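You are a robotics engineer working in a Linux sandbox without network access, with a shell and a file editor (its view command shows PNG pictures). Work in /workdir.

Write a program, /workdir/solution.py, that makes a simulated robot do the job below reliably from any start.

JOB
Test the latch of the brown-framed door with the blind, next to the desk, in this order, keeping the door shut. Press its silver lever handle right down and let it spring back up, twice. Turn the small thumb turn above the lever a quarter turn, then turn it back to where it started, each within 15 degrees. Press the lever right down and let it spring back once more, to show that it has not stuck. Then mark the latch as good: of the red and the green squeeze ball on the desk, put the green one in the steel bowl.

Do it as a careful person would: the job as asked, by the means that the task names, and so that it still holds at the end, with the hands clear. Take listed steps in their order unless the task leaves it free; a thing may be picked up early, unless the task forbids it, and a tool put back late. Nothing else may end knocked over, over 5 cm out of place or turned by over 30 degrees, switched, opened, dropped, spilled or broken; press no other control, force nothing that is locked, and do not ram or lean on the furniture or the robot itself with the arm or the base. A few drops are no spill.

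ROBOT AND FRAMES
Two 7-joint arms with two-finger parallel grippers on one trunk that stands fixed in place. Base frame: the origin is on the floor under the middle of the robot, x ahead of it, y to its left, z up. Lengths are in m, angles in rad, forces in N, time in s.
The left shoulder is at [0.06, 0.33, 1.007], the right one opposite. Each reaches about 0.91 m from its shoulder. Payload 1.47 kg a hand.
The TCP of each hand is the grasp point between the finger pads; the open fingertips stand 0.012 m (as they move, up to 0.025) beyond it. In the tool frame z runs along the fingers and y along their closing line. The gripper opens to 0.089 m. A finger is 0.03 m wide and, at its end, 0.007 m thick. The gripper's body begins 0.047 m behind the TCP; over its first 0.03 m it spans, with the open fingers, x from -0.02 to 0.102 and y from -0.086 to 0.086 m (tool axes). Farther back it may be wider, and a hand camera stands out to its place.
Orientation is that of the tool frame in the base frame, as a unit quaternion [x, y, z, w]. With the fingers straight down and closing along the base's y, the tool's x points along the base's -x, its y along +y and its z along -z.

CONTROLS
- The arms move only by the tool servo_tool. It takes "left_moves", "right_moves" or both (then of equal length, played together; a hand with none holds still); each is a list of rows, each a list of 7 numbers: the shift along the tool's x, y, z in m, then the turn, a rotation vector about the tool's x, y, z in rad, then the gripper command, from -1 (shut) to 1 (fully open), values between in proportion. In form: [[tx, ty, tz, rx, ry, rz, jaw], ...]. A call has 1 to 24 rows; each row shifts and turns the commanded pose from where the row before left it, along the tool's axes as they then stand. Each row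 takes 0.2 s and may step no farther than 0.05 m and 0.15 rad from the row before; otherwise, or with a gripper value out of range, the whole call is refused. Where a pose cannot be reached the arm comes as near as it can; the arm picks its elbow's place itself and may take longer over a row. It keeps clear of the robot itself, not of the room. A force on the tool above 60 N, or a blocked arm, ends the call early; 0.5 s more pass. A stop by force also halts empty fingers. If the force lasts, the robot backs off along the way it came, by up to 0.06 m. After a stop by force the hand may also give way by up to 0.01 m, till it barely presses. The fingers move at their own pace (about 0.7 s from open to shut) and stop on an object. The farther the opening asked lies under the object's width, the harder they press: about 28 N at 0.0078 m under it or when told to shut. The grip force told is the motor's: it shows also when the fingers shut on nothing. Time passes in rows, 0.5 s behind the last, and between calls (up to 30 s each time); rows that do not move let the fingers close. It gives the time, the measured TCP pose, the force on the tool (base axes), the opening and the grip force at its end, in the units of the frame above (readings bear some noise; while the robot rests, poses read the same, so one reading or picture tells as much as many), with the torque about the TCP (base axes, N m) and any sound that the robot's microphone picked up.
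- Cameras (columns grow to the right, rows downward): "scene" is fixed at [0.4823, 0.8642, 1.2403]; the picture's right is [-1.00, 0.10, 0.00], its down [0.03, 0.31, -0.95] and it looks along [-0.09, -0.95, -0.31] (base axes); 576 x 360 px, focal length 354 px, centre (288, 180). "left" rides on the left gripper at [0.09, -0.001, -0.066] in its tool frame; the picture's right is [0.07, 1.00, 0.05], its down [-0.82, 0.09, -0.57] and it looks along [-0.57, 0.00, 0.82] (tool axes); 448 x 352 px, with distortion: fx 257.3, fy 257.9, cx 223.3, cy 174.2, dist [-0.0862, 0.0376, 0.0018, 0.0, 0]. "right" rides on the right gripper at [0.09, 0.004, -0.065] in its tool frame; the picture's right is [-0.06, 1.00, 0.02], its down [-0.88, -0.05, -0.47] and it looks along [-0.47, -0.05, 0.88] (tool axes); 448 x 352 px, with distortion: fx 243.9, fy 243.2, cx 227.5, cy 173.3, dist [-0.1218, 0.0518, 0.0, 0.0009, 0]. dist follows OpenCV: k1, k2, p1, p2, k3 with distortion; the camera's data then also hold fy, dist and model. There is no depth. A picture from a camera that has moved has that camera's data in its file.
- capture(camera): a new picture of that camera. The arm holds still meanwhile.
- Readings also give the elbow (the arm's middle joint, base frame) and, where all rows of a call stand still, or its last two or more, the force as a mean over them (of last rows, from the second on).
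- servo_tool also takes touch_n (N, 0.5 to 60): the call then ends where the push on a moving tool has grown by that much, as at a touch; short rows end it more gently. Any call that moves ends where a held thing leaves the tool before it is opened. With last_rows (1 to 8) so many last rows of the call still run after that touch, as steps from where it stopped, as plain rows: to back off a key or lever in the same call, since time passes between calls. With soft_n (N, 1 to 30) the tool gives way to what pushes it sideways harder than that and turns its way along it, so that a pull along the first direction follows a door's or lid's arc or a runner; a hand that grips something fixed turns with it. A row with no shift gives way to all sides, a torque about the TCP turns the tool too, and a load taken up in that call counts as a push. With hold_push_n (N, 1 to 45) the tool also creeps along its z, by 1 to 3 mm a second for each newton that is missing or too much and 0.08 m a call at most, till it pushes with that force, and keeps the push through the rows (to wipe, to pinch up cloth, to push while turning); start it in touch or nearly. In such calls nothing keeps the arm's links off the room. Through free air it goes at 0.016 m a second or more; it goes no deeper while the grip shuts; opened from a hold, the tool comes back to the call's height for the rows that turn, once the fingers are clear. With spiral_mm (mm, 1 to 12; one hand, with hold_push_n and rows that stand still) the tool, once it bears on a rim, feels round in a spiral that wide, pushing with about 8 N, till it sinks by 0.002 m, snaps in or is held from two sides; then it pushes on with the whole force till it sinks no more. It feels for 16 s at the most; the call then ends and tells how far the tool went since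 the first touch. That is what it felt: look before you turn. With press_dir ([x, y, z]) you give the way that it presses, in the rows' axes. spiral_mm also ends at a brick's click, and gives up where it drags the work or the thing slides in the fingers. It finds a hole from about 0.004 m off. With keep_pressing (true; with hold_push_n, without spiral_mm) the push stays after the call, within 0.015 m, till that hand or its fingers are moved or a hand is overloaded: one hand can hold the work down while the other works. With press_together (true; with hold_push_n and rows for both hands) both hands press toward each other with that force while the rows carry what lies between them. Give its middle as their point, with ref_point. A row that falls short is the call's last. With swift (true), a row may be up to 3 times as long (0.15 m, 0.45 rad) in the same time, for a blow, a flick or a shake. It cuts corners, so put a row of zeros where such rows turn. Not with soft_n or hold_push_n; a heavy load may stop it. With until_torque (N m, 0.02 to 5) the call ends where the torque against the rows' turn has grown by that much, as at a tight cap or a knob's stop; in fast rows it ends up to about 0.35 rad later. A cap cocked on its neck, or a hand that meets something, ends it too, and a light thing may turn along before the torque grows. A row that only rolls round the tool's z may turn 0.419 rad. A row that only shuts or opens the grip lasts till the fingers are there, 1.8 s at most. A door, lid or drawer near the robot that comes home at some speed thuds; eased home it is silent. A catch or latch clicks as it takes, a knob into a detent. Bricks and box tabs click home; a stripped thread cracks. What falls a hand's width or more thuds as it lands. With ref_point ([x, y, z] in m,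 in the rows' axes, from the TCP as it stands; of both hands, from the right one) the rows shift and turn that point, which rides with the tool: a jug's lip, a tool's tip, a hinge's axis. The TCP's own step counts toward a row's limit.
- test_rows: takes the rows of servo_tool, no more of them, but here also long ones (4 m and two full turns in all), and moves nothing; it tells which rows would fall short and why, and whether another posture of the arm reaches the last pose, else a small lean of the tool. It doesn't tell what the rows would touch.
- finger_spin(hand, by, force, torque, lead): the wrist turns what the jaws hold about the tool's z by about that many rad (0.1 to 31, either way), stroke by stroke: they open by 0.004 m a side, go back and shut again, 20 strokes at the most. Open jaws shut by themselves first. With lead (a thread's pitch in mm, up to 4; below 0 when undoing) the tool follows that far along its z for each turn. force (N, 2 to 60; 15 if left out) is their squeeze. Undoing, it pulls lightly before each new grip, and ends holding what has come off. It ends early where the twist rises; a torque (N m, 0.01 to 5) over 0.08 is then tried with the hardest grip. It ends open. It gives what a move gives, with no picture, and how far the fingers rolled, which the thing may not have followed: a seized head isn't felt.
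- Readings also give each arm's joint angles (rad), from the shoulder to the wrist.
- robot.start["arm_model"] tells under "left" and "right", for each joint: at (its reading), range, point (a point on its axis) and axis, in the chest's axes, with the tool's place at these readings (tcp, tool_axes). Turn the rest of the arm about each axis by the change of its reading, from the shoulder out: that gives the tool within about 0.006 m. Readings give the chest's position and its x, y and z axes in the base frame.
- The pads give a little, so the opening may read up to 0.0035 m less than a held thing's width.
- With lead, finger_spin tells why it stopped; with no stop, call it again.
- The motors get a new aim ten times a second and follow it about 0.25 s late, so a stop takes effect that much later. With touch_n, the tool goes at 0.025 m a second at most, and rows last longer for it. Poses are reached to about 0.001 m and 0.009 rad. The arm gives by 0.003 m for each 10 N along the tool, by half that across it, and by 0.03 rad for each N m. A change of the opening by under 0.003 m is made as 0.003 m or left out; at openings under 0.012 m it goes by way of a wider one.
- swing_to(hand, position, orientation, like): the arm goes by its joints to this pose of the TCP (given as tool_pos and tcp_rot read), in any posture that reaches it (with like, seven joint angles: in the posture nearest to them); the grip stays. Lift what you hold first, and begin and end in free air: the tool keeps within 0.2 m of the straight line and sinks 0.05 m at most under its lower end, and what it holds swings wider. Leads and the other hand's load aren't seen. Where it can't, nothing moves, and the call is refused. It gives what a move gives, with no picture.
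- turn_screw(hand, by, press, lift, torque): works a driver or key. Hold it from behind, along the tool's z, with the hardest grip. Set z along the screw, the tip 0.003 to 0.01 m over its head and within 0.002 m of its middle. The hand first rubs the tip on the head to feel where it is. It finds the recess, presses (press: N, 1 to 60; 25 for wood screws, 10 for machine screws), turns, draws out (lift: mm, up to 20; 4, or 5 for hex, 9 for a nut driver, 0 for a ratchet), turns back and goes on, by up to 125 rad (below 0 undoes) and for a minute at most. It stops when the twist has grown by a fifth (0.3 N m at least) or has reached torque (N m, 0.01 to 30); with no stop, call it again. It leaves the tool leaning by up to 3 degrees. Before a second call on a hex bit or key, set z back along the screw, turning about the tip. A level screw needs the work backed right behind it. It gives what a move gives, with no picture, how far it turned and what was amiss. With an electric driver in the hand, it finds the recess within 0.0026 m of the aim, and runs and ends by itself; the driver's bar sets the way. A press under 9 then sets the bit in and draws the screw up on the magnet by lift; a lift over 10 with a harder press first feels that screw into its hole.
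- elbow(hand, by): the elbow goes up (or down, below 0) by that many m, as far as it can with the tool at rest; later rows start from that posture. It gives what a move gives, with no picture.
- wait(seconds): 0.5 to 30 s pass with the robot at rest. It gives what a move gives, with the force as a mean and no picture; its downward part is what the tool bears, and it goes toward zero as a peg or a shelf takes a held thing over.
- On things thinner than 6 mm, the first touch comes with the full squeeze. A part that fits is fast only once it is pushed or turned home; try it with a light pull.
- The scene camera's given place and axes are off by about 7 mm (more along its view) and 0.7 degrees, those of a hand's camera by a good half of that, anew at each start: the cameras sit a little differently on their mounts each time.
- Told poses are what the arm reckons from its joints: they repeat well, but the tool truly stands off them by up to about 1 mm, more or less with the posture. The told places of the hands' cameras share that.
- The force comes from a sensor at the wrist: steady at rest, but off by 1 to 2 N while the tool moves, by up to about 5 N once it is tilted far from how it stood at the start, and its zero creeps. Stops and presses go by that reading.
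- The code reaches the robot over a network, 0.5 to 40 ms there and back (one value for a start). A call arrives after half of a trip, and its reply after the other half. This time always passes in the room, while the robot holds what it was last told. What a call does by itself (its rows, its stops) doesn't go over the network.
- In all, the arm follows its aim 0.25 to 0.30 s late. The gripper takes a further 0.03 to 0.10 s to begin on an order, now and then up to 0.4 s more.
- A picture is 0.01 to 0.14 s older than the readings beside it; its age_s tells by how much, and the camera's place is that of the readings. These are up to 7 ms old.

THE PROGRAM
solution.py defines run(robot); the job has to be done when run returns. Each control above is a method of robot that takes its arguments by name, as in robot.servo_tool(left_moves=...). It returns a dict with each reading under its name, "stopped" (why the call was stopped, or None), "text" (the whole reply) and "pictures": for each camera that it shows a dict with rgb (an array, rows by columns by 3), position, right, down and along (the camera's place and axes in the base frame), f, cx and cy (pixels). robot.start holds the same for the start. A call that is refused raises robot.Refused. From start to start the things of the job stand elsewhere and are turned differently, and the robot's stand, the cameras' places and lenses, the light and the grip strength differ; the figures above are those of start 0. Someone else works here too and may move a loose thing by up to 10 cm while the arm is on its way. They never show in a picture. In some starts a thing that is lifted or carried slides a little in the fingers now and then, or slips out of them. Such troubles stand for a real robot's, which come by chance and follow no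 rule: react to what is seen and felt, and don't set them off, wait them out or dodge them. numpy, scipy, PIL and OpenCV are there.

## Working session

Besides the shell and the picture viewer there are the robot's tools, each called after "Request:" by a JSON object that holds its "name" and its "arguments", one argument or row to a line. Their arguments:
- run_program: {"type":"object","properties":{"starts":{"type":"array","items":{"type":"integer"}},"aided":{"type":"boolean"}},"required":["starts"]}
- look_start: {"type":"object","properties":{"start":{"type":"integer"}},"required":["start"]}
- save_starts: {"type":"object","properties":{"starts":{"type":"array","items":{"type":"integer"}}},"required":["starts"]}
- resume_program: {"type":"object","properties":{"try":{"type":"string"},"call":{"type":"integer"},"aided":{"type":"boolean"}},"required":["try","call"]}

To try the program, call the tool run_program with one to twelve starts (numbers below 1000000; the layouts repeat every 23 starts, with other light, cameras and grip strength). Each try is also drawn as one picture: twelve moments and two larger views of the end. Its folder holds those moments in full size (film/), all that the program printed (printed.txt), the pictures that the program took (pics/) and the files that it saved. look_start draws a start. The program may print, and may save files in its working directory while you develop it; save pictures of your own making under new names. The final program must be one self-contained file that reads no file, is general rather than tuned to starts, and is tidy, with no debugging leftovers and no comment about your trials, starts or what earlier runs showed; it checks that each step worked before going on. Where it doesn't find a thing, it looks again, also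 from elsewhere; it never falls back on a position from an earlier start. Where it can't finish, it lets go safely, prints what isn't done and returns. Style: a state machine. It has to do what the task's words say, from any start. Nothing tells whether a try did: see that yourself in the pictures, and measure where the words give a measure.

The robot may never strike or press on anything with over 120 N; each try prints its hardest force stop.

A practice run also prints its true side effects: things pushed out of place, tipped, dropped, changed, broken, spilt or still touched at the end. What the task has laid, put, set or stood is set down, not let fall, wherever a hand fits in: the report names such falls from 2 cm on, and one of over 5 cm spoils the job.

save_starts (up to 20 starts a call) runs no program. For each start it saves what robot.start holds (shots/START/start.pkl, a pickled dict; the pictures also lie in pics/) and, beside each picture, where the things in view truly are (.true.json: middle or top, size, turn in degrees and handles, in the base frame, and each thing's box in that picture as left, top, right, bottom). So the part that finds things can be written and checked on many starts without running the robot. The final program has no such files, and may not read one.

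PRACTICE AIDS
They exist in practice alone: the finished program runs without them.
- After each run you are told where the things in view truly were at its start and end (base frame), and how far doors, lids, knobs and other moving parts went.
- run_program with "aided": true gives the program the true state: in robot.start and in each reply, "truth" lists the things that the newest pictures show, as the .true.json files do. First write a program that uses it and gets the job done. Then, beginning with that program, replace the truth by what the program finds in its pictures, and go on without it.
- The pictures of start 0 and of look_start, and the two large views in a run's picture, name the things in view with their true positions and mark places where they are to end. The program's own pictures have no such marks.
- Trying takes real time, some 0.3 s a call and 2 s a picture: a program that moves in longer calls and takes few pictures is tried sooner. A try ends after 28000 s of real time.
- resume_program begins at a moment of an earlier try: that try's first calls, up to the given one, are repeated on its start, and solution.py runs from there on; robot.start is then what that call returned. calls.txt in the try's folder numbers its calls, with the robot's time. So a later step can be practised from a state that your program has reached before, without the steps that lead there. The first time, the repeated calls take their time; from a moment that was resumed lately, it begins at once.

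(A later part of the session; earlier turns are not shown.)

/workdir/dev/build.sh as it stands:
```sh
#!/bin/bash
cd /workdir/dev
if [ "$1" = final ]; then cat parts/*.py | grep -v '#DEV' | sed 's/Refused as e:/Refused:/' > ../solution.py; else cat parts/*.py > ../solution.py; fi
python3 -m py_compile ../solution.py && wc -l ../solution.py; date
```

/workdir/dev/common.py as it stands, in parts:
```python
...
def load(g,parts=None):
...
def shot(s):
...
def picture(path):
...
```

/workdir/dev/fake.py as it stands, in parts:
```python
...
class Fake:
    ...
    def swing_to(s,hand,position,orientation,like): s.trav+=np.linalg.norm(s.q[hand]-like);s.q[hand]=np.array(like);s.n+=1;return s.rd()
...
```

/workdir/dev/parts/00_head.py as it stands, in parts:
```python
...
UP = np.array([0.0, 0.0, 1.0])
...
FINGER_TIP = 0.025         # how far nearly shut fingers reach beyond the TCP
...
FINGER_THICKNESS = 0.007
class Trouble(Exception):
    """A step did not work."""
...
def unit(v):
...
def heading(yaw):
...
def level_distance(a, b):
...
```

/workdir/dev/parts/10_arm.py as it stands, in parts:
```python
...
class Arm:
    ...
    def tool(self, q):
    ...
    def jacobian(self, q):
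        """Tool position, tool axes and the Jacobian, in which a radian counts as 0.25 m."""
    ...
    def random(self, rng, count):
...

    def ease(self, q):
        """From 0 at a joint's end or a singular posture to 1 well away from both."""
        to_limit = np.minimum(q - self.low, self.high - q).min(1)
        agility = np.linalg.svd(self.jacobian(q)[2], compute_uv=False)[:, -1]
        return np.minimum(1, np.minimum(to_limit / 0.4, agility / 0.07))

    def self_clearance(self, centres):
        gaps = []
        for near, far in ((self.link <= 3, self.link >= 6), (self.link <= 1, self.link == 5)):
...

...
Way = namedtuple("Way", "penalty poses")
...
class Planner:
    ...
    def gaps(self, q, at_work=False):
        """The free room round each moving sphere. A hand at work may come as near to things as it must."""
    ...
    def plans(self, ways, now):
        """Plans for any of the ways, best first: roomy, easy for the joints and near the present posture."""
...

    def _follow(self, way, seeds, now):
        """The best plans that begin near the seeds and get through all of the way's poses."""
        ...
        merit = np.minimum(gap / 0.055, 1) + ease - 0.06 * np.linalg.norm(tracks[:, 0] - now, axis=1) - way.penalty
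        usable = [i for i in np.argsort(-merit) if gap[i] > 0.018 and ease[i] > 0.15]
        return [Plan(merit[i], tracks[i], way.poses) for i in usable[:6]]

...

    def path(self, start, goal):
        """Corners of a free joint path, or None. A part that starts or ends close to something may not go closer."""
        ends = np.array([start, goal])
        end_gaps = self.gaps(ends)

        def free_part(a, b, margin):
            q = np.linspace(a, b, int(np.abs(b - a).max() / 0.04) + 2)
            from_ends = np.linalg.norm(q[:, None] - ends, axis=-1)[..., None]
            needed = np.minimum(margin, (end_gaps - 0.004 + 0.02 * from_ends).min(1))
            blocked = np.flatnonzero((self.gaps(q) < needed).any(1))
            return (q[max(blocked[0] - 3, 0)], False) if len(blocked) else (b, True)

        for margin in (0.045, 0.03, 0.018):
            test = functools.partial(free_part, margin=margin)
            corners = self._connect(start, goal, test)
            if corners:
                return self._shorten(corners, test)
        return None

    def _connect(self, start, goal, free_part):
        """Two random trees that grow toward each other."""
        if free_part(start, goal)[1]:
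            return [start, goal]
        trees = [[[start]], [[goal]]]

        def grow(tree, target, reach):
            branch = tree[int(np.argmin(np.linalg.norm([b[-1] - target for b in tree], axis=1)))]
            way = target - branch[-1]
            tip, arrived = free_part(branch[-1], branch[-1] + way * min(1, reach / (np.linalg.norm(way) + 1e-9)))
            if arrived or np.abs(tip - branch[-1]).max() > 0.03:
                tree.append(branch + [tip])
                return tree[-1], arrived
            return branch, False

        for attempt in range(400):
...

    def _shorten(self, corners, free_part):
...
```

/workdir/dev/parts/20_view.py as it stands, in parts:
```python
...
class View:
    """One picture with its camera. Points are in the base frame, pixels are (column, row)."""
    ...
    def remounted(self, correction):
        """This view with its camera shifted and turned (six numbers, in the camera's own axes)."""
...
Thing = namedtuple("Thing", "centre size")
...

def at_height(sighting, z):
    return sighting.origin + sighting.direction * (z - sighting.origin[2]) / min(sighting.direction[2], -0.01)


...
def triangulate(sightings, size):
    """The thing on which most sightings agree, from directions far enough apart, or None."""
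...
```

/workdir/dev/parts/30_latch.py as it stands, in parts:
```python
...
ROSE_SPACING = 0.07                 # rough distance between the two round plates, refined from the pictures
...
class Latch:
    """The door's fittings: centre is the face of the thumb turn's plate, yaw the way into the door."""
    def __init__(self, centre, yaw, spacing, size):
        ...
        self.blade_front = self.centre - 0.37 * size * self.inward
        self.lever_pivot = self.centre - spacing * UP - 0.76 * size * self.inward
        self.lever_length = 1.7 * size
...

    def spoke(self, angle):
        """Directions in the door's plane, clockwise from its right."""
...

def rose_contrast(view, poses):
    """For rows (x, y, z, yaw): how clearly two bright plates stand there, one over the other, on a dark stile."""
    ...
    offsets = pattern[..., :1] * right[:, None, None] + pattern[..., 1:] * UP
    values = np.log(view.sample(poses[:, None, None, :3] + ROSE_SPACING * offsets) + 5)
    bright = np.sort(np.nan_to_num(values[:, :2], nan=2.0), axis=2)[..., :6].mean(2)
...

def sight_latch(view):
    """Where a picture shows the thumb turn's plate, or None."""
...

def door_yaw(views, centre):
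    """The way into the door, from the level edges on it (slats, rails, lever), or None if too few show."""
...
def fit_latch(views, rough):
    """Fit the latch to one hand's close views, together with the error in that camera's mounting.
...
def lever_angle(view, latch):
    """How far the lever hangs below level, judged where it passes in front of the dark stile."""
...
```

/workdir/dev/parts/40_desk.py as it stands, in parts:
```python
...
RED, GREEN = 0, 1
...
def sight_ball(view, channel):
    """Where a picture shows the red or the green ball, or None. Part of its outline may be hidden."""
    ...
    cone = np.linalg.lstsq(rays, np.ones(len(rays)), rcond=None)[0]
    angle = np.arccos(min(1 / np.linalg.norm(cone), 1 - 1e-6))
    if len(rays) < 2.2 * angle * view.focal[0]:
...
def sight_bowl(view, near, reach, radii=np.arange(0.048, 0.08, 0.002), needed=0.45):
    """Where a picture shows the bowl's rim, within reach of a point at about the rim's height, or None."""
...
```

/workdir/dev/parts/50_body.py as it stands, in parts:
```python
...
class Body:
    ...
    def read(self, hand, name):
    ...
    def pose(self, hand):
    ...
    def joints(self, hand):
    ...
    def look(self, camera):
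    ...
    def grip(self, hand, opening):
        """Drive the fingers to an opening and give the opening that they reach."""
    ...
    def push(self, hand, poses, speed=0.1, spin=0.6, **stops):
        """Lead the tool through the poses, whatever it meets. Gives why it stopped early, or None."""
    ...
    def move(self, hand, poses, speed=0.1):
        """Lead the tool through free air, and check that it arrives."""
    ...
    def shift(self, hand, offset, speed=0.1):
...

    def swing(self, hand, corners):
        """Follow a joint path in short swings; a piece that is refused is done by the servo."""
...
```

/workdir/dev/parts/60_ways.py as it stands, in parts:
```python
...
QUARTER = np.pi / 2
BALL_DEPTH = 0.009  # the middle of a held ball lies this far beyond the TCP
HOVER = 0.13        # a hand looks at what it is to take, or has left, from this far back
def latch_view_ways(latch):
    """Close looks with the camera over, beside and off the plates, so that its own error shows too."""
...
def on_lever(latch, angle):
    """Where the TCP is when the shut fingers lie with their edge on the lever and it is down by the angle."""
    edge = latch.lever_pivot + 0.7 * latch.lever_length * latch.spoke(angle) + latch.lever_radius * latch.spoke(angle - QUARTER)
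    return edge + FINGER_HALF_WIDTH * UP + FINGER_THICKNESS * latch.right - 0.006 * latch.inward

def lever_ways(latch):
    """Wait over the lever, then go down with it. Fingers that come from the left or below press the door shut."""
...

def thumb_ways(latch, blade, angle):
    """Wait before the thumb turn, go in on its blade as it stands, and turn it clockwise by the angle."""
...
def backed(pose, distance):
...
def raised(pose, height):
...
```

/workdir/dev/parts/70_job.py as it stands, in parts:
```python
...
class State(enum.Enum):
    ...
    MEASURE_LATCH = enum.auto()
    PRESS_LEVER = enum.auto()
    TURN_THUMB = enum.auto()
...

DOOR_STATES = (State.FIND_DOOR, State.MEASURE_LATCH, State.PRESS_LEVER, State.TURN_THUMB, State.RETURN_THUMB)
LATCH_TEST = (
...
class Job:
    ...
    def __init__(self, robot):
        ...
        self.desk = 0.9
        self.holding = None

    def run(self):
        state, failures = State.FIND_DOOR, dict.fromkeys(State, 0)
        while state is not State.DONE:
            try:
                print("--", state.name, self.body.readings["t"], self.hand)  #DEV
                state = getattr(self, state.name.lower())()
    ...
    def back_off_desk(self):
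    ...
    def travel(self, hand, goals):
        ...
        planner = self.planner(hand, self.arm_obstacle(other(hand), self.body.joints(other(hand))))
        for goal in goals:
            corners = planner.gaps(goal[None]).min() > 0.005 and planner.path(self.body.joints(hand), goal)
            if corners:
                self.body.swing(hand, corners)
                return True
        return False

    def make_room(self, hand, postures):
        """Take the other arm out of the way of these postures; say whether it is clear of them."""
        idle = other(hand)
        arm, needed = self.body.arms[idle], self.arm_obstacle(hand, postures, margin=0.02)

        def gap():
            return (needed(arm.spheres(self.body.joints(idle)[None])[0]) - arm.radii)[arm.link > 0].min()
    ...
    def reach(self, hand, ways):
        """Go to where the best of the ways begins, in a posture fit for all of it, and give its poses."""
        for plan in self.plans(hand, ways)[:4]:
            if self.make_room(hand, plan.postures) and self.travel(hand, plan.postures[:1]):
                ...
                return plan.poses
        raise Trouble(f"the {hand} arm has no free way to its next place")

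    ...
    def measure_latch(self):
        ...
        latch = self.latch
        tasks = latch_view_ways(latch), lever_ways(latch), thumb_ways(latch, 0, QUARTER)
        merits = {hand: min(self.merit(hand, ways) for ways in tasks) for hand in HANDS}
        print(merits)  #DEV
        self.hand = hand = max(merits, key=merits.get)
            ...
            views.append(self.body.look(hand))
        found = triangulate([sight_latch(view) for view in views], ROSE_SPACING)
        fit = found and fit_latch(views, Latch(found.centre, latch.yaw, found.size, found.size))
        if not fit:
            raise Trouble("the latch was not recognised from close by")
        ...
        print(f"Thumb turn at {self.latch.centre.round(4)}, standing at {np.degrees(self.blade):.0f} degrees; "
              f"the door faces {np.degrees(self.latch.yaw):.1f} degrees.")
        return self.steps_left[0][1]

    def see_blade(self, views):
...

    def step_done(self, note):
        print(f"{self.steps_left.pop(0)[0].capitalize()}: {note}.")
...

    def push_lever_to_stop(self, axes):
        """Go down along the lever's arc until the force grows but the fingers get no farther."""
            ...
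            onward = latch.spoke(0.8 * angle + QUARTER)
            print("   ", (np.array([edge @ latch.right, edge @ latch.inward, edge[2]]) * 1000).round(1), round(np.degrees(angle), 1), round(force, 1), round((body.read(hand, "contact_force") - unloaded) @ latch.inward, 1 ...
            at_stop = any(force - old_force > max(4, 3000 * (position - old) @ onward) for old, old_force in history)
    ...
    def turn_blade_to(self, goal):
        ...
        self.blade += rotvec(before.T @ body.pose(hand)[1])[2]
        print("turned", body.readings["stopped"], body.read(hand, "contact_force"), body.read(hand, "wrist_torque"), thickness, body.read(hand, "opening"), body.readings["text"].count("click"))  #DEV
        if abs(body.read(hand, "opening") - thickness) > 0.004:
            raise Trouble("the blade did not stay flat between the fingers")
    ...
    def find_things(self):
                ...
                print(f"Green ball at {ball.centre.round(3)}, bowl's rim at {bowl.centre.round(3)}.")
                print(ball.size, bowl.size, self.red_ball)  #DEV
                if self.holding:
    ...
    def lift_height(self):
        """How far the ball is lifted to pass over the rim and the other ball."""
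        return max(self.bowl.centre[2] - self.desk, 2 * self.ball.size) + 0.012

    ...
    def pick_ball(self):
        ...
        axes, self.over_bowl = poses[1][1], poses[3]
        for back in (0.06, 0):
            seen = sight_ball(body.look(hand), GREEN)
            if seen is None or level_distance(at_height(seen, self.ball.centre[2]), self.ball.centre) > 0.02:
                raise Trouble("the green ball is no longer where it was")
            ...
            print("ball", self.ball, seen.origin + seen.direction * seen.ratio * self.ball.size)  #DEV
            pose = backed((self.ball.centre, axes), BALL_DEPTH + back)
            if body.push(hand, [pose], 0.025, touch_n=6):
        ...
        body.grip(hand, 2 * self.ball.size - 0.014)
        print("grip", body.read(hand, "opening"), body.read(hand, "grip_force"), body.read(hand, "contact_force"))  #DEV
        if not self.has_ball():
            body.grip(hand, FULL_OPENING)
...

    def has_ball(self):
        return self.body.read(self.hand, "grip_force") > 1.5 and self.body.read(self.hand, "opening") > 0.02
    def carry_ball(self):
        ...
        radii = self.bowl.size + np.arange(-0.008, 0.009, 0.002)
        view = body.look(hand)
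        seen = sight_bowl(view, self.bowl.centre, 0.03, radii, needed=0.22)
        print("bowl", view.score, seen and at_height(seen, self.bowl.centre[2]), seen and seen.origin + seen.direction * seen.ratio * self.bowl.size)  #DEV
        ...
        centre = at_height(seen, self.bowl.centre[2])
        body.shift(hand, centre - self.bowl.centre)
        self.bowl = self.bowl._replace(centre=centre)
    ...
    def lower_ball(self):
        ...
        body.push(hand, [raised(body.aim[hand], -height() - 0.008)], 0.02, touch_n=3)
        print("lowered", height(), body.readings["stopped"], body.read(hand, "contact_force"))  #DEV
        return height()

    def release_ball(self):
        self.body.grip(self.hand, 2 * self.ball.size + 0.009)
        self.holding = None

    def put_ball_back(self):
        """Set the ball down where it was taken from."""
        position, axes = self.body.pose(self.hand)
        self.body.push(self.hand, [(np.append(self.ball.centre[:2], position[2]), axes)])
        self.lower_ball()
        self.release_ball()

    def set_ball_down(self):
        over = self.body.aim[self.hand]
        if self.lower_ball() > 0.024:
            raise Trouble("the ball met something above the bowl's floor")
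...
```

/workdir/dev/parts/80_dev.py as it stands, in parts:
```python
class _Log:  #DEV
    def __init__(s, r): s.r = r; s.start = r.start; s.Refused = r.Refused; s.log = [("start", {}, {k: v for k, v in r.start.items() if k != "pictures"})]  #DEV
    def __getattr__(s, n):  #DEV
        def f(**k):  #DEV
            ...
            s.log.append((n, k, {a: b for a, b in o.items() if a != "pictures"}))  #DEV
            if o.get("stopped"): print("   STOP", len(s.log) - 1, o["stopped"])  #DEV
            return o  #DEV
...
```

```bash
cd /workdir/dev; cp -r parts parts_v1; python3 - <<'E'
import re
def sub(f,a,b):
    p='parts/'+f;s=open(p).read();assert s.count(a)==1,(f,a,s.count(a));open(p,'w').write(s.replace(a,b))

# --- B: joint search
sub('30_latch.py','def rose_contrast(view, poses):','def rose_contrast(view, poses, size=ROSE_SPACING):')
sub('30_latch.py','poses[:, None, None, :3] + ROSE_SPACING * offsets','poses[:, None, None, :3] + size * offsets')
sub('30_latch.py','def door_yaw(views, centre):','''def search_latch(views, rough):
    """The latch near the rough one that all the views together show best, or None."""
    best, best_score = rough, -np.inf
    for step, count, scales in ((0.007, 6, (0.92, 1, 1.08)), (0.002, 3, (0.96, 1, 1.04))):
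        grid = step * np.array(list(itertools.product(range(-count, count + 1), repeat=3)))
        poses = np.column_stack([best.centre + grid, np.full(len(grid), rough.yaw)])
        for size in best.size * np.array(scales):
            scores = np.mean([np.maximum(rose_contrast(view, poses, size), -0.3) for view in views], axis=0)
            if scores.max() > best_score:
                best, best_score = Latch(poses[scores.argmax(), :3], rough.yaw, size, size), scores.max()
    search_latch.score = best_score  #DEV
    return best if best_score > 0.12 else None


def door_yaw(views, centre):''')
# --- ball size: the outline's pixels lie half a pixel inside the edge
sub('40_desk.py','angle = np.arccos(min(1 / np.linalg.norm(cone), 1 - 1e-6))','angle = np.arccos(min(1 / np.linalg.norm(cone), 1)) + 0.5 / view.focal[0]')
E
cat > t5.py <<'E'
from common import *
import re
load(globals())
def closeups(d):
    txt=open(d+'/printed.txt').read()
    m=re.search(r'rough Thing\(centre=array\(\[(.*?)\]\), size=np.float64\((.*?)\)\) (\S+)',txt)
    c=np.array(eval(m[1]));yaw=np.radians(float(m[3]))
    n=txt[:m.start()].count('reach ')
    fs=[f for f in sorted(glob.glob(d+'/pics/*.png')) if '000_' not in f][n:n+4]
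    return Latch(c,yaw,float(m[2]),float(m[2])),[View(picture(f)) for f in fs],fs
def truth(s):
    st,T=shot(s);L=T['courtyard door lever'];n=unit(L['axis']);P=np.array(L['pivot']);U=np.array(T['courtyard door thumb turn']['pivot']);return U,P,n,np.cross(n,UP),np.array(L['handles'][0])
if __name__=='__main__':
  for d in sorted(glob.glob('/workdir/runs/00[789]_start*'),key=lambda d:int(d.split('start')[1])):
    s=int(d.split('start')[1])
    if len(sys.argv)>1 and str(s) not in sys.argv[1:]: continue
    rough,views,fs=closeups(d);U,P,n,u,H=truth(s)
    t=re.search(r'touch (\S+)',open(d+'/printed.txt').read());t0=time.time()
    found=search_latch(views,rough);print(s,'%.2f %.1fs'%(search_latch.score,time.time()-t0),end=' ')
    if not found: print('nofound');continue
    f=lambda e:(np.array([e@u,e@n,e[2]])*1e3).round(0)
    print('rough',f(rough.centre-U),'%.1f'%(rough.size*1e3),'srch',f(found.centre-U),'%.1f'%(found.size*1e3),end=' ')
    fit=fit_latch(views,found);x,a,b,_=fit_latch.info;e=x[:3]-U
    print('fit',f(e),'touch',t and round(e@n*1e3+float(t[1])*1e3-4,1),'yaw %.1f'%np.degrees(x[3]-np.arctan2(n[1],n[0])),'sp %.1f'%((x[4]-(U-P)[2])*1e3),x[5:7],a,'H',f(H-P),bool(fit))
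E
export OMP_NUM_THREADS=1 OPENBLAS_NUM_THREADS=1; python3 t5.py; python3 t11.py | cut -c1-140
```

```text
0 0.60 0.2s rough [ 4. 20. -2.] 68.1 srch [ 0. 28. -2.] 70.6 fit [1. 7. 2.] touch 15.3 yaw -0.0 sp -1.4 [0.067 1.043] 79.75 H [ 62. -30.   0.] True
1 0.69 0.2s rough [10. 31. -6.] 64.3 srch [-3. 16.  3.] 61.7 fit [ 1. 17. -0.] touch 15.0 yaw -0.4 sp -1.3 [0.067 0.968] 72.5 H [ 61. -29.   0.] True
2 0.54 0.2s rough [12. 33.  5.] 73.8 srch [-3. 22. -2.] 76.5 fit [ 1. 22.  1.] touch 18.0 yaw -0.7 sp -1.5 [0.075 1.029] 79.25 H [ 68. -33.   0.] True
3 0.34 0.2s rough [-15.   2.   9.] 59.4 srch [-1. 29. -3.] 66.7 fit [-1. 19. -0.] touch 15.6 yaw -0.1 sp -1.1 [0.068 0.979] 78.5 H [ 61. -30.   0.] True
4 0.71 0.2s rough [-1. 19. -2.] 74.7 srch [-8. 28.  1.] 77.5 fit [-1. 18.  1.] touch 18.4 yaw -0.0 sp -0.3 [0.077 1.046] 69.5 H [ 69. -34.   0.] True
5 0.35 0.2s rough [-9. 21.  1.] 74.3 srch [ 6. 18. -9.] 65.6 fit [ 2. 26. -1.] touch 16.7 yaw -0.2 sp -0.8 [0.076 1.056] 75.25 H [ 68. -33.   0.] True
6 0.93 0.2s rough [-3. 17.  5.] 73.0 srch [-5. 13.  1.] 75.7 fit [-1. 14.  2.] touch 17.3 yaw -0.1 sp -0.2 [0.073 1.048] 72.0 H [ 67. -33.   0.] True
7 0.53 0.2s rough [-3. 32.  8.] 71.6 srch [-0. 17. -0.] 74.4 fit [-1. 25. -1.] touch 17.5 yaw -0.3 sp -0.4 [0.074 1.03 ] 74.5 H [ 66. -33.   0.] True
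8 0.76 0.2s rough [-13.  -2.   6.] 71.2 srch [-4. 10.  1.] 73.8 fit [-4. 11.  1.] touch 17.5 yaw -0.0 sp -0.5 [0.075 1.051] 76.5 H [ 66. -33.   0.] True
9 0.65 0.2s rough [-1. 22. -2.] 74.5 srch [-2. 16. -0.] 80.5 fit [ 0. 15.  2.] touch 18.0 yaw -0.2 sp -1.7 [0.077 1.058] 76.25 H [ 70. -34.   0.] True
10 0.54 0.2s rough [-4. 16.  1.] 64.2 srch [ 1. 13. -1.] 64.2 fit [-1. 15. -0.] touch 15.7 yaw -0.6 sp -0.7 [0.069 0.971] 75.5 H [ 62. -31.   0.] True
11 0.63 0.2s rough [ 8. 32. -2.] 66.7 srch [-1. 18.  0.] 64.0 fit [-0. 15. -1.] touch 15.4 yaw 0.1 sp -0.6 [0.067 1.056] 76.0 H [ 61. -30.   0.] True
12 0.75 0.2s rough [ 5. 11.  5.] 81.2 srch [-1. 27. -2.] 74.7 fit [-1. 19.  0.] touch 18.3 yaw 0.2 sp -1.3 [0.077 1.063] 79.0 H [ 70. -34.   0.] True
13 0.79 0.2s rough [-8. 12.  1.] 72.6 srch [ 2.  5. -5.] 69.7 fit [ 0. 22. -1.] touch 17.7 yaw -0.3 sp -0.5 [0.077 1.075] 78.5 H [ 69. -35.   0.] True
14 0.68 0.2s rough [-14. -10.   4.] 69.6 srch [-3. 11. -0.] 69.6 fit [-1. 15.  1.] touch 17.5 yaw -0.5 sp -1.0 [0.074 1.048] 76.0 H [ 69. -34.   0.] True
15 0.71 0.2s rough [ 3. 19. -7.] 71.5 srch [-2. 32.  2.] 80.3 fit [ 1. 31. -1.] touch 17.6 yaw -0.2 sp -0.8 [0.077 1.064] 74.75 H [ 69. -34.   0.] True
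16 0.29 0.2s rough [-1. 19. -1.] 68.2 srch [-1. 13.  1.] 62.7 fit [-3. 15.  1.] touch None yaw -0.1 sp 0.1 [0.067 1.058] 64.5 H [ 60. -30.   0.] True
17 0.66 0.2s rough [-6.  8. -1.] 71.7 srch [-1. 16. -1.] 74.3 fit [-1. 15.  0.] touch 17.9 yaw -0.1 sp -0.9 [0.074 1.031] 72.5 H [ 67. -33.   0.] True
18 0.66 0.2s rough [-4. 24. -0.] 78.6 srch [-2. 23. -5.] 78.6 fit [-0. 21. -0.] touch 18.4 yaw -0.2 sp -1.2 [0.076 1.07 ] 72.5 H [ 69. -34.   0.] True
19 0.68 0.2s rough [-4. 12. -2.] 69.2 srch [ 0. 26. -2.] 71.7 fit [-1. 13.  1.] touch 16.4 yaw -0.3 sp -0.4 [0.069 1.035] 79.0 H [ 63. -31.   0.] True
0 r 29.0 29.0 far [-2. -3. -8.] 29.5 all [-2.  1. -1.] 29.7 near [array([-3.,  5.,  4.]), array([-2.,  4.,  4.])] size by ratio [28.1, 29.3,
1 r 29.0 29.0 far [ 1.  1. -2.] 28.8 all [ 0. -2.  1.] 28.6 near [array([ 0., -3., -1.]), array([ 1., -4., -1.])] size by ratio [28.4, 28.7,
2 r 32.0 31.0 far [ 3. -0.  6.] 31.8 all [1. 1. 3.] 31.7 near [array([0., 2., 3.]), array([ 1.,  3., -0.])] size by ratio [31.7, 32.1, 33.1,
3 r 29.4 29.0 far [-7.  4. 11.] 28.6 all [-6.  4.  6.] 28.5 near [array([-4.,  4.,  4.]), array([-4.,  4.,  1.])] size by ratio [29.2, 29.2,
4 r 32.6 33.0 far [ 4.  1. -4.] 33.2 all [ 1. -2. -5.] 33.9 near [array([-5., -2.,  3.]), array([-3., -2.,  2.])] size by ratio [33.1, 33.3,
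5 r 32.8 32.0 far [7. 1. 6.] 31.8 all [ 8. -0. -2.] 31.9 near [array([ 8., -0., -3.]), array([ 9., -1., -5.])] size by ratio [33.0, 31.7, No
6 r 31.9 31.0 far [-3.  1.  4.] 31.7 all [-2.  1.  7.] 31.5 near [array([-1.,  1.,  7.]), array([-1.,  1.,  5.])] size by ratio [30.7, 32.4,
7 r 32.0 31.0 far [-2. -2.  6.] 30.9 all [-2.  0.  5.] 30.5 near [array([-0.,  3.,  1.]), array([ 1.,  3., -3.])] size by ratio [31.1, 31.4,
8 r 32.2 31.0 far [-4. -0. -6.] 32.3 all [-1.  3.  3.] 31.7 near [array([3., 3., 2.]), array([3., 2., 1.])] size by ratio [31.5, 32.3, 32.3,
9 r 33.2 33.0 far [ 4.  0. -4.] 32.6 all [ 2. -2. -5.] 32.8 near [array([-0., -2., -1.]), array([ 1., -2., -4.])] size by ratio [32.9, 32.8,
10 r 29.9 29.0 far [-3. -5.  2.] 29.5 all [-5.  0.  8.] 28.9 near [array([-4.,  4.,  4.]), array([-3.,  4.,  4.])] size by ratio [29.3, 29.6
11 r 29.0 28.0 far [-3.  0. -4.] 28.6 all [-0. -1.  1.] 28.0 near [array([ 3., -5., -3.]), array([ 3., -6., -4.])] size by ratio [29.0, 27.9
12 r 33.5 32.0 far [-1.  3. -0.] 33.1 all [0. 4. 5.] 32.8 near [array([1., 5., 6.]), array([2., 5., 4.])] size by ratio [32.7, 33.5, 33.7, 3
13 r 33.2 33.0 far [-3. -3.  6.] 32.0 all [ 2. -2.  5.] 31.9 near [array([ 4., -2.,  6.]), array([ 5., -3.,  3.])] size by ratio [32.5, 32.6
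14 r 32.7 32.0 far [ 3.  3. -1.] 32.5 all [3. 3. 2.] 32.3 near [array([4., 4., 2.]), array([5., 4., 0.])] size by ratio [32.5, 32.7, 32.6, 3
15 r 33.0 32.0 far [ 0.  0. -4.] 32.9 all [ 1.  2. -4.] 33.0 near [array([-0.,  4., -1.]), array([ 1.,  3., -3.])] size by ratio [32.7, 32.6
17 r 32.1 32.0 far [-2. -2.  4.] 31.6 all [-3. -2.  2.] 31.7 near [array([-4., -1.,  3.]), array([-3., -1.,  1.])] size by ratio [31.6, 32.1
18 r 33.5 32.0 far [-2. -4.  6.] 32.3 all [ 0. -1.  1.] 32.7 near [array([0., 2., 5.]), array([0., 1., 1.])] size by ratio [32.3, 33.0, 33.0
19 r 30.1 30.0 far [-0.  3. -7.] 30.9 all [-1.  2. -2.] 30.9 near [array([-2.,  1.,  1.]), array([-1.,  2.,  1.])] size by ratio [30.3, 30.6
```

```bash
cd /workdir/dev; cat > ed.py <<'E'
def sub(f,a,b):
    import glob
    p=glob.glob('/workdir/dev/parts/'+f+'*')[0];s=open(p).read();assert s.count(a)==1,(f,a,s.count(a));open(p,'w').write(s.replace(a,b))
def between(f,a,z,b):
    "replace from a up to (not including) z"
    import glob
    p=glob.glob('/workdir/dev/parts/'+f+'*')[0];s=open(p).read();assert s.count(a)==1,(f,a,s.count(a));i=s.index(a);j=s.index(z,i) if z else len(s);open(p,'w').write(s[:i]+b+s[j:])
E
python3 - <<'E'
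from ed import *
# ---- planner
between('10','    def ease(self, q):','    def self_clearance','''    def ease(self, q):
        """From 0 to 1: low at a joint's end, near a singular posture, or where the elbow would rather be elsewhere."""
        to_limit = np.minimum(q - self.low, self.high - q).min(1)
        _, agility, directions = np.linalg.svd(self.jacobian(q)[2])
        to_middle = np.abs((directions[:, -1] * (q - (self.low + self.high) / 2)).sum(1))
        return np.min([to_limit / 0.4, agility[:, -1] / 0.07, np.clip(1.9 - 0.6 * to_middle, 0.4, 1)], axis=0)

''')
sub('10','''    def _follow(self, way, seeds, now):''','''    def gets_through(self, poses, now):
        """Whether the arm can go through the poses from the posture that it has, if only just."""
        return bool(self._follow(Way(0, poses), now[None], now, strictness=0.4))

    def _follow(self, way, seeds, now, strictness=1.0):''')
sub('10','if gap[i] > 0.018 and ease[i] > 0.15]','if min(gap[i] / 0.018, ease[i] / 0.15) > strictness]')
between('10','    def path(self, start, goal):','    def _connect','''    def path(self, start, goal):
        """Postures a short swing apart that lead to the goal through free space, or None."""
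        if self.gaps(goal[None]).min() < 0.005:
            return None
        for margin in (0.045, 0.03, 0.018):
            free_part = self._line_test(start, goal, margin)
            corners = self._connect(start, goal, free_part)
            if corners:
                corners = self._shorten(corners, free_part)
                return [station for a, b in zip(corners, corners[1:])
                        for station in np.linspace(a, b, int(np.abs(b - a).max() / 0.55) + 2)[1:]]
        return None

    def is_free(self, start, goal):
        return self._line_test(start, goal, 0.008)(start, goal)[1]

    def _line_test(self, start, goal, margin):
        """A function that tells how far a straight joint line keeps the margin, and whether to its end.

        A part that is closer than that to something at the start or the goal may not go closer still.
        """
        ends = np.array([start, goal])
        end_gaps = self.gaps(ends)

        def free_part(a, b):
            q = np.linspace(a, b, int(np.abs(b - a).max() / 0.04) + 2)
            from_ends = np.linalg.norm(q[:, None] - ends, axis=-1)[..., None]
            needed = np.minimum(margin, (end_gaps - 0.004 + 0.02 * from_ends).min(1))
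            blocked = np.flatnonzero((self.gaps(q) < needed).any(1))
            return (q[max(blocked[0] - 3, 0)], False) if len(blocked) else (b, True)

        return free_part

''')
# ---- body
between('50','    def swing(self, hand, corners):',None,'''    def swing(self, hand, posture):
        """Swing toward a posture; the robot may pick another for the same pose. If it refuses, use the servo."""
        now = self.joints(hand)
        poses = list(zip(*self.arms[hand].tool(np.linspace(now, posture, int(np.abs(posture - now).max() / 0.1) + 2))))
        position, axes = poses[-1]
        try:
            self.readings.update(self.robot.swing_to(hand=hand, position=position.tolist(), like=posture.tolist(),
                                                     orientation=Rotation.from_matrix(axes).as_quat().tolist()))
        except self.robot.Refused:
            self.move(hand, poses[1:])
        if self.readings["stopped"]:
            self.aim[hand] = self.pose(hand)
            raise Trouble(f"the {hand} arm was stopped on its way ({self.readings['stopped']})")
        self.aim[hand] = position, axes


''')
# ---- latch geometry
sub('30','- 0.76 * size * self.inward','- 0.69 * size * self.inward')
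sub('60','latch.lever_pivot + 0.7 * latch.lever_length * latch.spoke(angle) + latch.lever_radius * latch.spoke(angle - QUARTER)\n    return edge + FINGER','0.8 * latch.lever_length * latch.spoke(angle) + latch.lever_radius * latch.spoke(angle - QUARTER)\n    return latch.lever_pivot + edge + FINGER')
sub('60','BALL_DEPTH = 0.009 ','BALL_DEPTH = 0.012 ')
sub('60','def thumb_ways(','''def feeling_ways(latch):
    """Wait before the lever, touch its front with the shut fingertips, and go on as for a press."""
    ways = []
    for penalty, poses in lever_ways(latch):
        axes = poses[0][1]
        stand_off = latch.lever_radius + FINGER_THICKNESS * abs(axes[:, 1] @ latch.inward)
        tips = latch.lever_pivot + 0.65 * latch.lever_length * latch.right - stand_off * latch.inward
        touch = tips - FINGER_TIP * axes[:, 2]
        ways.append(Way(penalty, [(touch - 0.025 * latch.inward, axes), (touch, axes), *poses]))
    return ways


def thumb_ways(''')
# ---- job
sub('70','    PRESS_LEVER = enum.auto()','    FEEL_LEVER = enum.auto()\n    PRESS_LEVER = enum.auto()')
sub('70','DOOR_STATES = (State.FIND_DOOR, State.MEASURE_LATCH, State.PRESS_LEVER, State.TURN_THUMB, State.RETURN_THUMB)','''DOOR_STATES = (State.FIND_DOOR, State.MEASURE_LATCH, State.FEEL_LEVER, State.PRESS_LEVER, State.TURN_THUMB,
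               State.RETURN_THUMB)''')
between('70','        for goal in goals:\n            corners','    def make_room','''        for goal in goals:
            for _ in range(3):
                stations = planner.path(self.body.joints(hand), goal)
                if stations is None:
                    break
                while stations and planner.is_free(self.body.joints(hand), stations[0]):
                    self.body.swing(hand, stations.pop(0))
                if not stations:
                    return True
                print("replan")  #DEV
        return False

''')
between('70','        for plan in self.plans(hand, ways)[:4]:','        raise Trouble(f"the {hand} arm has no free','''        for plan in self.plans(hand, ways)[:5]:
            if (self.make_room(hand, plan.postures) and self.travel(hand, plan.postures[:1])
                    and self.planner(hand).gets_through(plan.poses, self.body.joints(hand))):
                self.body.robot.note("reach", hand, plan)  #DEV
                return plan.poses
            print("next plan")  #DEV
''')
sub('70','tasks = latch_view_ways(latch), lever_ways(latch), thumb','tasks = latch_view_ways(latch), feeling_ways(latch), thumb')
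sub('70','''        found = triangulate([sight_latch(view) for view in views], ROSE_SPACING)
        fit = found and fit_latch(views, Latch(found.centre, latch.yaw, found.size, found.size))
''','''        found = search_latch(views, latch)
        fit = found and fit_latch(views, found)
''')
sub('70','''degrees.")
        return self.steps_left[0][1]
''','''degrees.")
        return State.FEEL_LEVER
''')
between('70','    def step_done(self, note):','    def push_lever_to_stop','''    def next_step(self):
        return self.steps_left[0][1] if self.steps_left else State.LEAVE_DOOR

    def step_done(self, note):
        print(f"{self.steps_left.pop(0)[0].capitalize()}: {note}.")
        return self.next_step()

    def feel_lever(self):
        """Touch the lever's front lightly. That shows that it is up, and corrects the latch's distance."""
        body, hand, latch = self.body, self.hand, self.latch
        before, (touch, axes), waiting = self.reach(hand, feeling_ways(latch))[:3]
        body.grip(hand, 0)
        if not body.push(hand, [(touch + 0.025 * latch.inward, axes)], 0.012, touch_n=4):
            raise Trouble("the lever was not felt at its level place")
        error = (body.pose(hand)[0] - touch) @ latch.inward
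        body.move(hand, [before, waiting])
        self.latch = Latch(latch.centre + error * latch.inward, latch.yaw, latch.spacing, latch.size)
        self.correction[:3] += error * latch.inward @ body.look(hand).axes
        print("felt", round(error, 4))  #DEV
        self.body.robot.note("latch", self.latch.centre, latch.yaw, latch.spacing, latch.size, self.desk)  #DEV
        return self.next_step()

    def press_lever(self):
        """Press the lever to its stop with the shut fingers, lift them off, and see or feel that it has sprung back."""
        body, hand, latch = self.body, self.hand, self.latch
        waiting, (above, axes) = self.reach(hand, lever_ways(latch))[:2]
        body.grip(hand, 0)
        body.move(hand, [(above, axes)])
        angle, force = self.push_lever_to_stop(axes)
        self.step_done(f"stop felt at {np.degrees(angle):.0f} degrees and {force:.0f} N")
        body.move(hand, [(on_lever(latch, angle / 2), axes), (above, axes), waiting], 0.12)
        rest = np.degrees(lever_angle(body.look(hand).remounted(self.correction), latch))
        print(f"The lever is seen back at {rest:.0f} degrees.")
        return self.next_step() if abs(rest) < 10 else State.FEEL_LEVER

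''')
between('70','''            print("   ", (np.array([edge''','            give = ','''            self.body.robot.note("press", edge @ latch.right, edge @ latch.inward, edge[2], angle, force, np.linalg.norm(target - position))  #DEV
            stuck = stopped or any(force - f > max(4, 3000 * (position - p) @ onward) for p, _, f in history)
            history.append((position, angle, force))
            deepest = max(entry[1:] for entry in history)
            if stuck and deepest[0] > (0.6 if stopped else 0.45):
                return deepest
            if stopped or force > 52 or angle > 1.2:
                break
''')
between('70','        for back in (0.06, 0):','            pose = backed((self.ball','''        for back in (0.06, 0):
            self.see_balls_again(body.look(hand), axes)
''')
sub('70','''    def has_ball(self):''','''    def see_balls_again(self, view, axes):
        """Update the balls from a close view, and check that a hand with these axes can still take the green one."""
        green, red = (sight_ball(view, colour) for colour in (GREEN, RED))
        if green is None or np.linalg.norm(at_size(green, self.ball.size).centre - self.ball.centre) > 0.025:
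            raise Trouble("the green ball is no longer where it was")
        self.ball = at_size(green, self.ball.size)
        self.desk = self.ball.centre[2] - self.ball.size
        self.red_ball = at_size(red, self.ball.size) if red else self.red_ball
        self.body.robot.note("ball", self.ball, self.red_ball)  #DEV
        if hand_gap(backed((self.ball.centre, axes), BALL_DEPTH), self.desk_distance, True) < -0.008:
            raise Trouble("there is no longer room for the fingers")

    def has_ball(self):''')
sub('20','def at_height(','''def at_size(sighting, size):
    return Thing(sighting.origin + sighting.direction * sighting.ratio * size, size)


def at_height(''')
sub('70','2 * self.ball.size) + 0.012','2 * self.ball.size) + 0.015')
sub('70','''            self.holding = None
        self.back_off_desk()
        return State.FIND_THINGS''','''            self.holding = None
        self.over_bowl = None
        self.back_off_desk()
        return State.FIND_THINGS''')
between('70','    def release_ball(self):','    def put_ball_back','''    def release_ball(self):
        """Open the fingers just off the ball, and wider only higher up, so that they do not wedge in the bowl."""
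        body, hand, width = self.body, self.hand, 2 * self.ball.size
        self.holding = None
        for slack in (0.002, 0, 0):
            body.grip(hand, width + slack)
            body.push(hand, [raised(body.aim[hand], 0.009)], 0.03)
            if body.grip(hand, width + 0.007) > width + 0.005:
                return

''')
sub('70','self.lower_ball() > 0.024','self.lower_ball() > 0.028')
sub('70','''        print("turned", body.readings["stopped"], body.read(hand, "contact_force"), body.read(hand, "wrist_torque"), thickness, body.read(hand, "opening"), body.readings["text"].count("click"))  #DEV\n''','')
sub('70','''print("lowered", height(), body.readings["stopped"], body.read(hand, "contact_force"))''','''print("lowered", round(height(), 4))''')
sub('70','''print("--", state.name, self.body.readings["t"], self.hand)''','''self.body.robot.note("state", state.name, self.hand)''')
sub('70','''print(ball.size, bowl.size, self.red_ball)''','''self.body.robot.note("things", ball, bowl, self.red_ball)''')
sub('70','''print(merits)''','''self.body.robot.note("merits", merits)''')
sub('80','''            if o.get("stopped"): print("   STOP", len(s.log) - 1, o["stopped"])  #DEV''','''            if o.get("stopped") and "as much as was asked" not in o["stopped"]: print("   STOP", o["stopped"])  #DEV''')
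sub('80','''    def __getattr__(s, n):  #DEV''','''    def note(s, what, *a): s.log.append(("note", {"what": what, "a": [tuple(x) if isinstance(x, tuple) else x for x in a]}, {}))  #DEV
    def __getattr__(s, n):  #DEV''')
E
grep -h '^bowl' ../runs/00[789]*/printed.txt | cut -c1-12 | sort | tr '\n' ' '
cat > t16.py <<'E'
from common import *
load(globals())
rng=np.random.default_rng(0)
for d in sorted(glob.glob('/workdir/runs/00[789]_start*'),key=lambda d:int(d.split('start')[1])):
    s=int(d.split('start')[1]);st,T=shot(s);g=np.array(T['green squeeze ball']['centre']);B=T['steel finger bath bowl'];b=np.array([*B['centre'][:2],B['foot_top_z'][1]]);R=np.mean(B['size'][:2])/2
    fs=sorted(glob.glob(d+'/pics/*.png'));i=[k for k,f in enumerate(fs) if 'scene' in f and '000_' not in f]
    if not i: continue
    fs=fs[i[0]:];vs=[View(picture(f)) for f in fs[:9]];k=[j for j,v in enumerate(vs) if np.linalg.norm(v.position-g)<.26][0]
    v=vs[k+2];radii=R+np.arange(-.008,.009,.002)
    x=sight_bowl(v,b,.12,radii,.1);print(s,'over %.2f'%v.score,((at_height(x,b[2])-b)*1e3).round(0),((at_size(x,R).centre-b)*1e3).round(0),end=' false')
    o=[]
    for a in range(8): sight_bowl(v,b+.06*heading(a*np.pi/4),.03,radii,.1);o.append(v.score)
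    print(' %.2f'%max(o),end=' ')
    v=vs[k+3];x=sight_bowl(v,b,.12,radii,.1);y=sight_ball(v,GREEN);r=T['green squeeze ball']['top_z']-g[2]+.0005
    print('check %.2f'%v.score,((at_height(x,b[2])-b)*1e3).round(0),y and ((at_height(y,g[2]+.003)-b)*1e3).round(0)[:2],y and ((at_size(y,r).centre-[*b[:2],g[2]])*1e3).round(0),fs[k+3][-14:])
E
export OMP_NUM_THREADS=1 OPENBLAS_NUM_THREADS=1; echo; python3 t16.py
```

```text
bowl 0.45576 bowl 0.47370 bowl 0.48227 bowl 0.48900 bowl 0.48910 bowl 0.49050 bowl 0.50073 bowl 0.51944 bowl 0.52130 bowl 0.53303 bowl 0.55085 bowl 0.55145 bowl 0.56157 bowl 0.56207 bowl 0.56431 bowl 0.56489 bowl 0.57430 bowl 0.57490 bowl 0.60153 
0 over 0.58 [-2.  2.  0.] [-5.  5.  6.] false 0.22 check 0.51 [-0.  3.  0.] [1. 5.] [-3.  8. 16.] s/144_left.png
1 over 0.56 [ 1. -2.  0.] [ 3. -5. -5.] false 0.25 check 0.37 [ 9. -8.  0.] [ 3. -6.] [ 2. -4.  8.] s/225_left.png
2 over 0.59 [9. 5. 0.] [5. 3. 2.] false 0.27 check 0.75 [6. 5. 0.] [12.  3.] [ 5.  1. 10.] /187_right.png
3 over 0.54 [-3.  4.  0.] [ 3.  3. -8.] false 0.32 check 0.35 [-5. 11.  0.] [ 0. 12.] [-2. 12.  8.] s/155_left.png
4 over 0.57 [-4. -1.  0.] [-5. -1.  1.] false 0.18 check 0.75 [-13.  -3.   0.] [-16.   1.] [-18.   2.   6.] s/151_left.png
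5 over 0.53 [ 7. -1.  0.] [ 11.  -8. -12.] false 0.24 check 0.57 [12. -3.  0.] [26. -9.] [25. -8.  7.] s/148_left.png
6 over 0.52 [ 2. -3.  0.] [ 6. -3. -5.] false 0.25 check 0.68 [2. 0. 0.] [ 9. -3.] [ 2. -1. 18.] s/150_left.png
7 over 0.47 [2. 2. 0.] [ 8.  5. -6.] false 0.22 check 0.65 [3. 3. 0.] [20. 11.] [17. 10.  8.] /148_right.png
8 over 0.59 [-0.  5.  0.] [-0.  5.  0.] false 0.19 check 0.85 [4. 6. 0.] [5. 9.] [-2. 13. 12.] s/154_left.png
9 over 0.55 [-5.  0.  0.] [ 5. -5. -9.] false 0.23 check 0.85 [-2. -2.  0.] [ 1. -6.] [ 1. -6.  2.] s/164_left.png
10 over 0.45 [-0.  2.  0.] [ 3.  4. -6.] false 0.23 check 0.76 [-3.  5.  0.] [-3. 10.] [-6.  8. 13.] s/152_left.png
11 over 0.49 [3. 0. 0.] [  8.  -8. -11.] false 0.27 check 0.59 [ 7. -4.  0.] [10.  1.] [10.  2.  5.] s/183_left.png
12 over 0.49 [ 0. -0.  0.] [ 5. -2. -5.] false 0.20 check 0.69 [3. 3. 0.] [15.  2.] [ 6.  4. 17.] s/178_left.png
13 over 0.54 [ 6. -4.  0.] [ 8. -8. -5.] false 0.20 check 0.69 [ 7. -5.  0.] [ 7. -5.] [ 6. -4.  5.] s/144_left.png
14 over 0.47 [2. 2. 0.] [11.  3. -8.] false 0.20 check 0.90 [6. 5. 0.] [11. 18.] [-17.  12.  45.] s/130_left.png
15 over 0.49 [-2.  8.  0.] [ 3.  5. -8.] false 0.21 check 0.47 [ 4. -3.  0.] [ 1. 10.] [-2. 12. 10.] s/126_left.png
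17 over 0.48 [-6.  0.  0.] [  5.   1. -11.] false 0.24 check 0.82 [-2. -1.  0.] [ 4. -3.] [ 3. -3.  4.] s/143_left.png
18 over 0.58 [ 2. -0.  0.] [ 4. -2. -4.] false 0.20 check 0.41 [-1. -7.  0.] [ 7. -1.] [ 3.  3. 15.] s/142_left.png
19 over 0.56 [-2.  3.  0.] [-6.  3.  2.] false 0.21 check 0.21 [114.   8.   0.] None None s/138_left.png
```

```bash
cd /workdir/dev; python3 - <<'E'
from ed import *
between('70','        view = body.look(hand)\n        seen = sight_bowl','        body.shift(hand, centre','''        seen = sight_bowl(body.look(hand), self.bowl.centre, 0.12, radii, needed=0.35)
        centre = seen and at_height(seen, self.bowl.centre[2])
        if seen is None or level_distance(centre, self.bowl.centre) > 0.03:
            raise Trouble("the bowl is no longer where it was")
''')
sub('70','''        print("grip", body.read(hand, "opening"), body.read(hand, "grip_force"), body.read(hand, "contact_force"))  #DEV\n''','''        print("grip", body.read(hand, "opening"), body.read(hand, "grip_force"))  #DEV\n''')
E
./build.sh
```

```text
1450 ../solution.py
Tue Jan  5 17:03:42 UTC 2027
```

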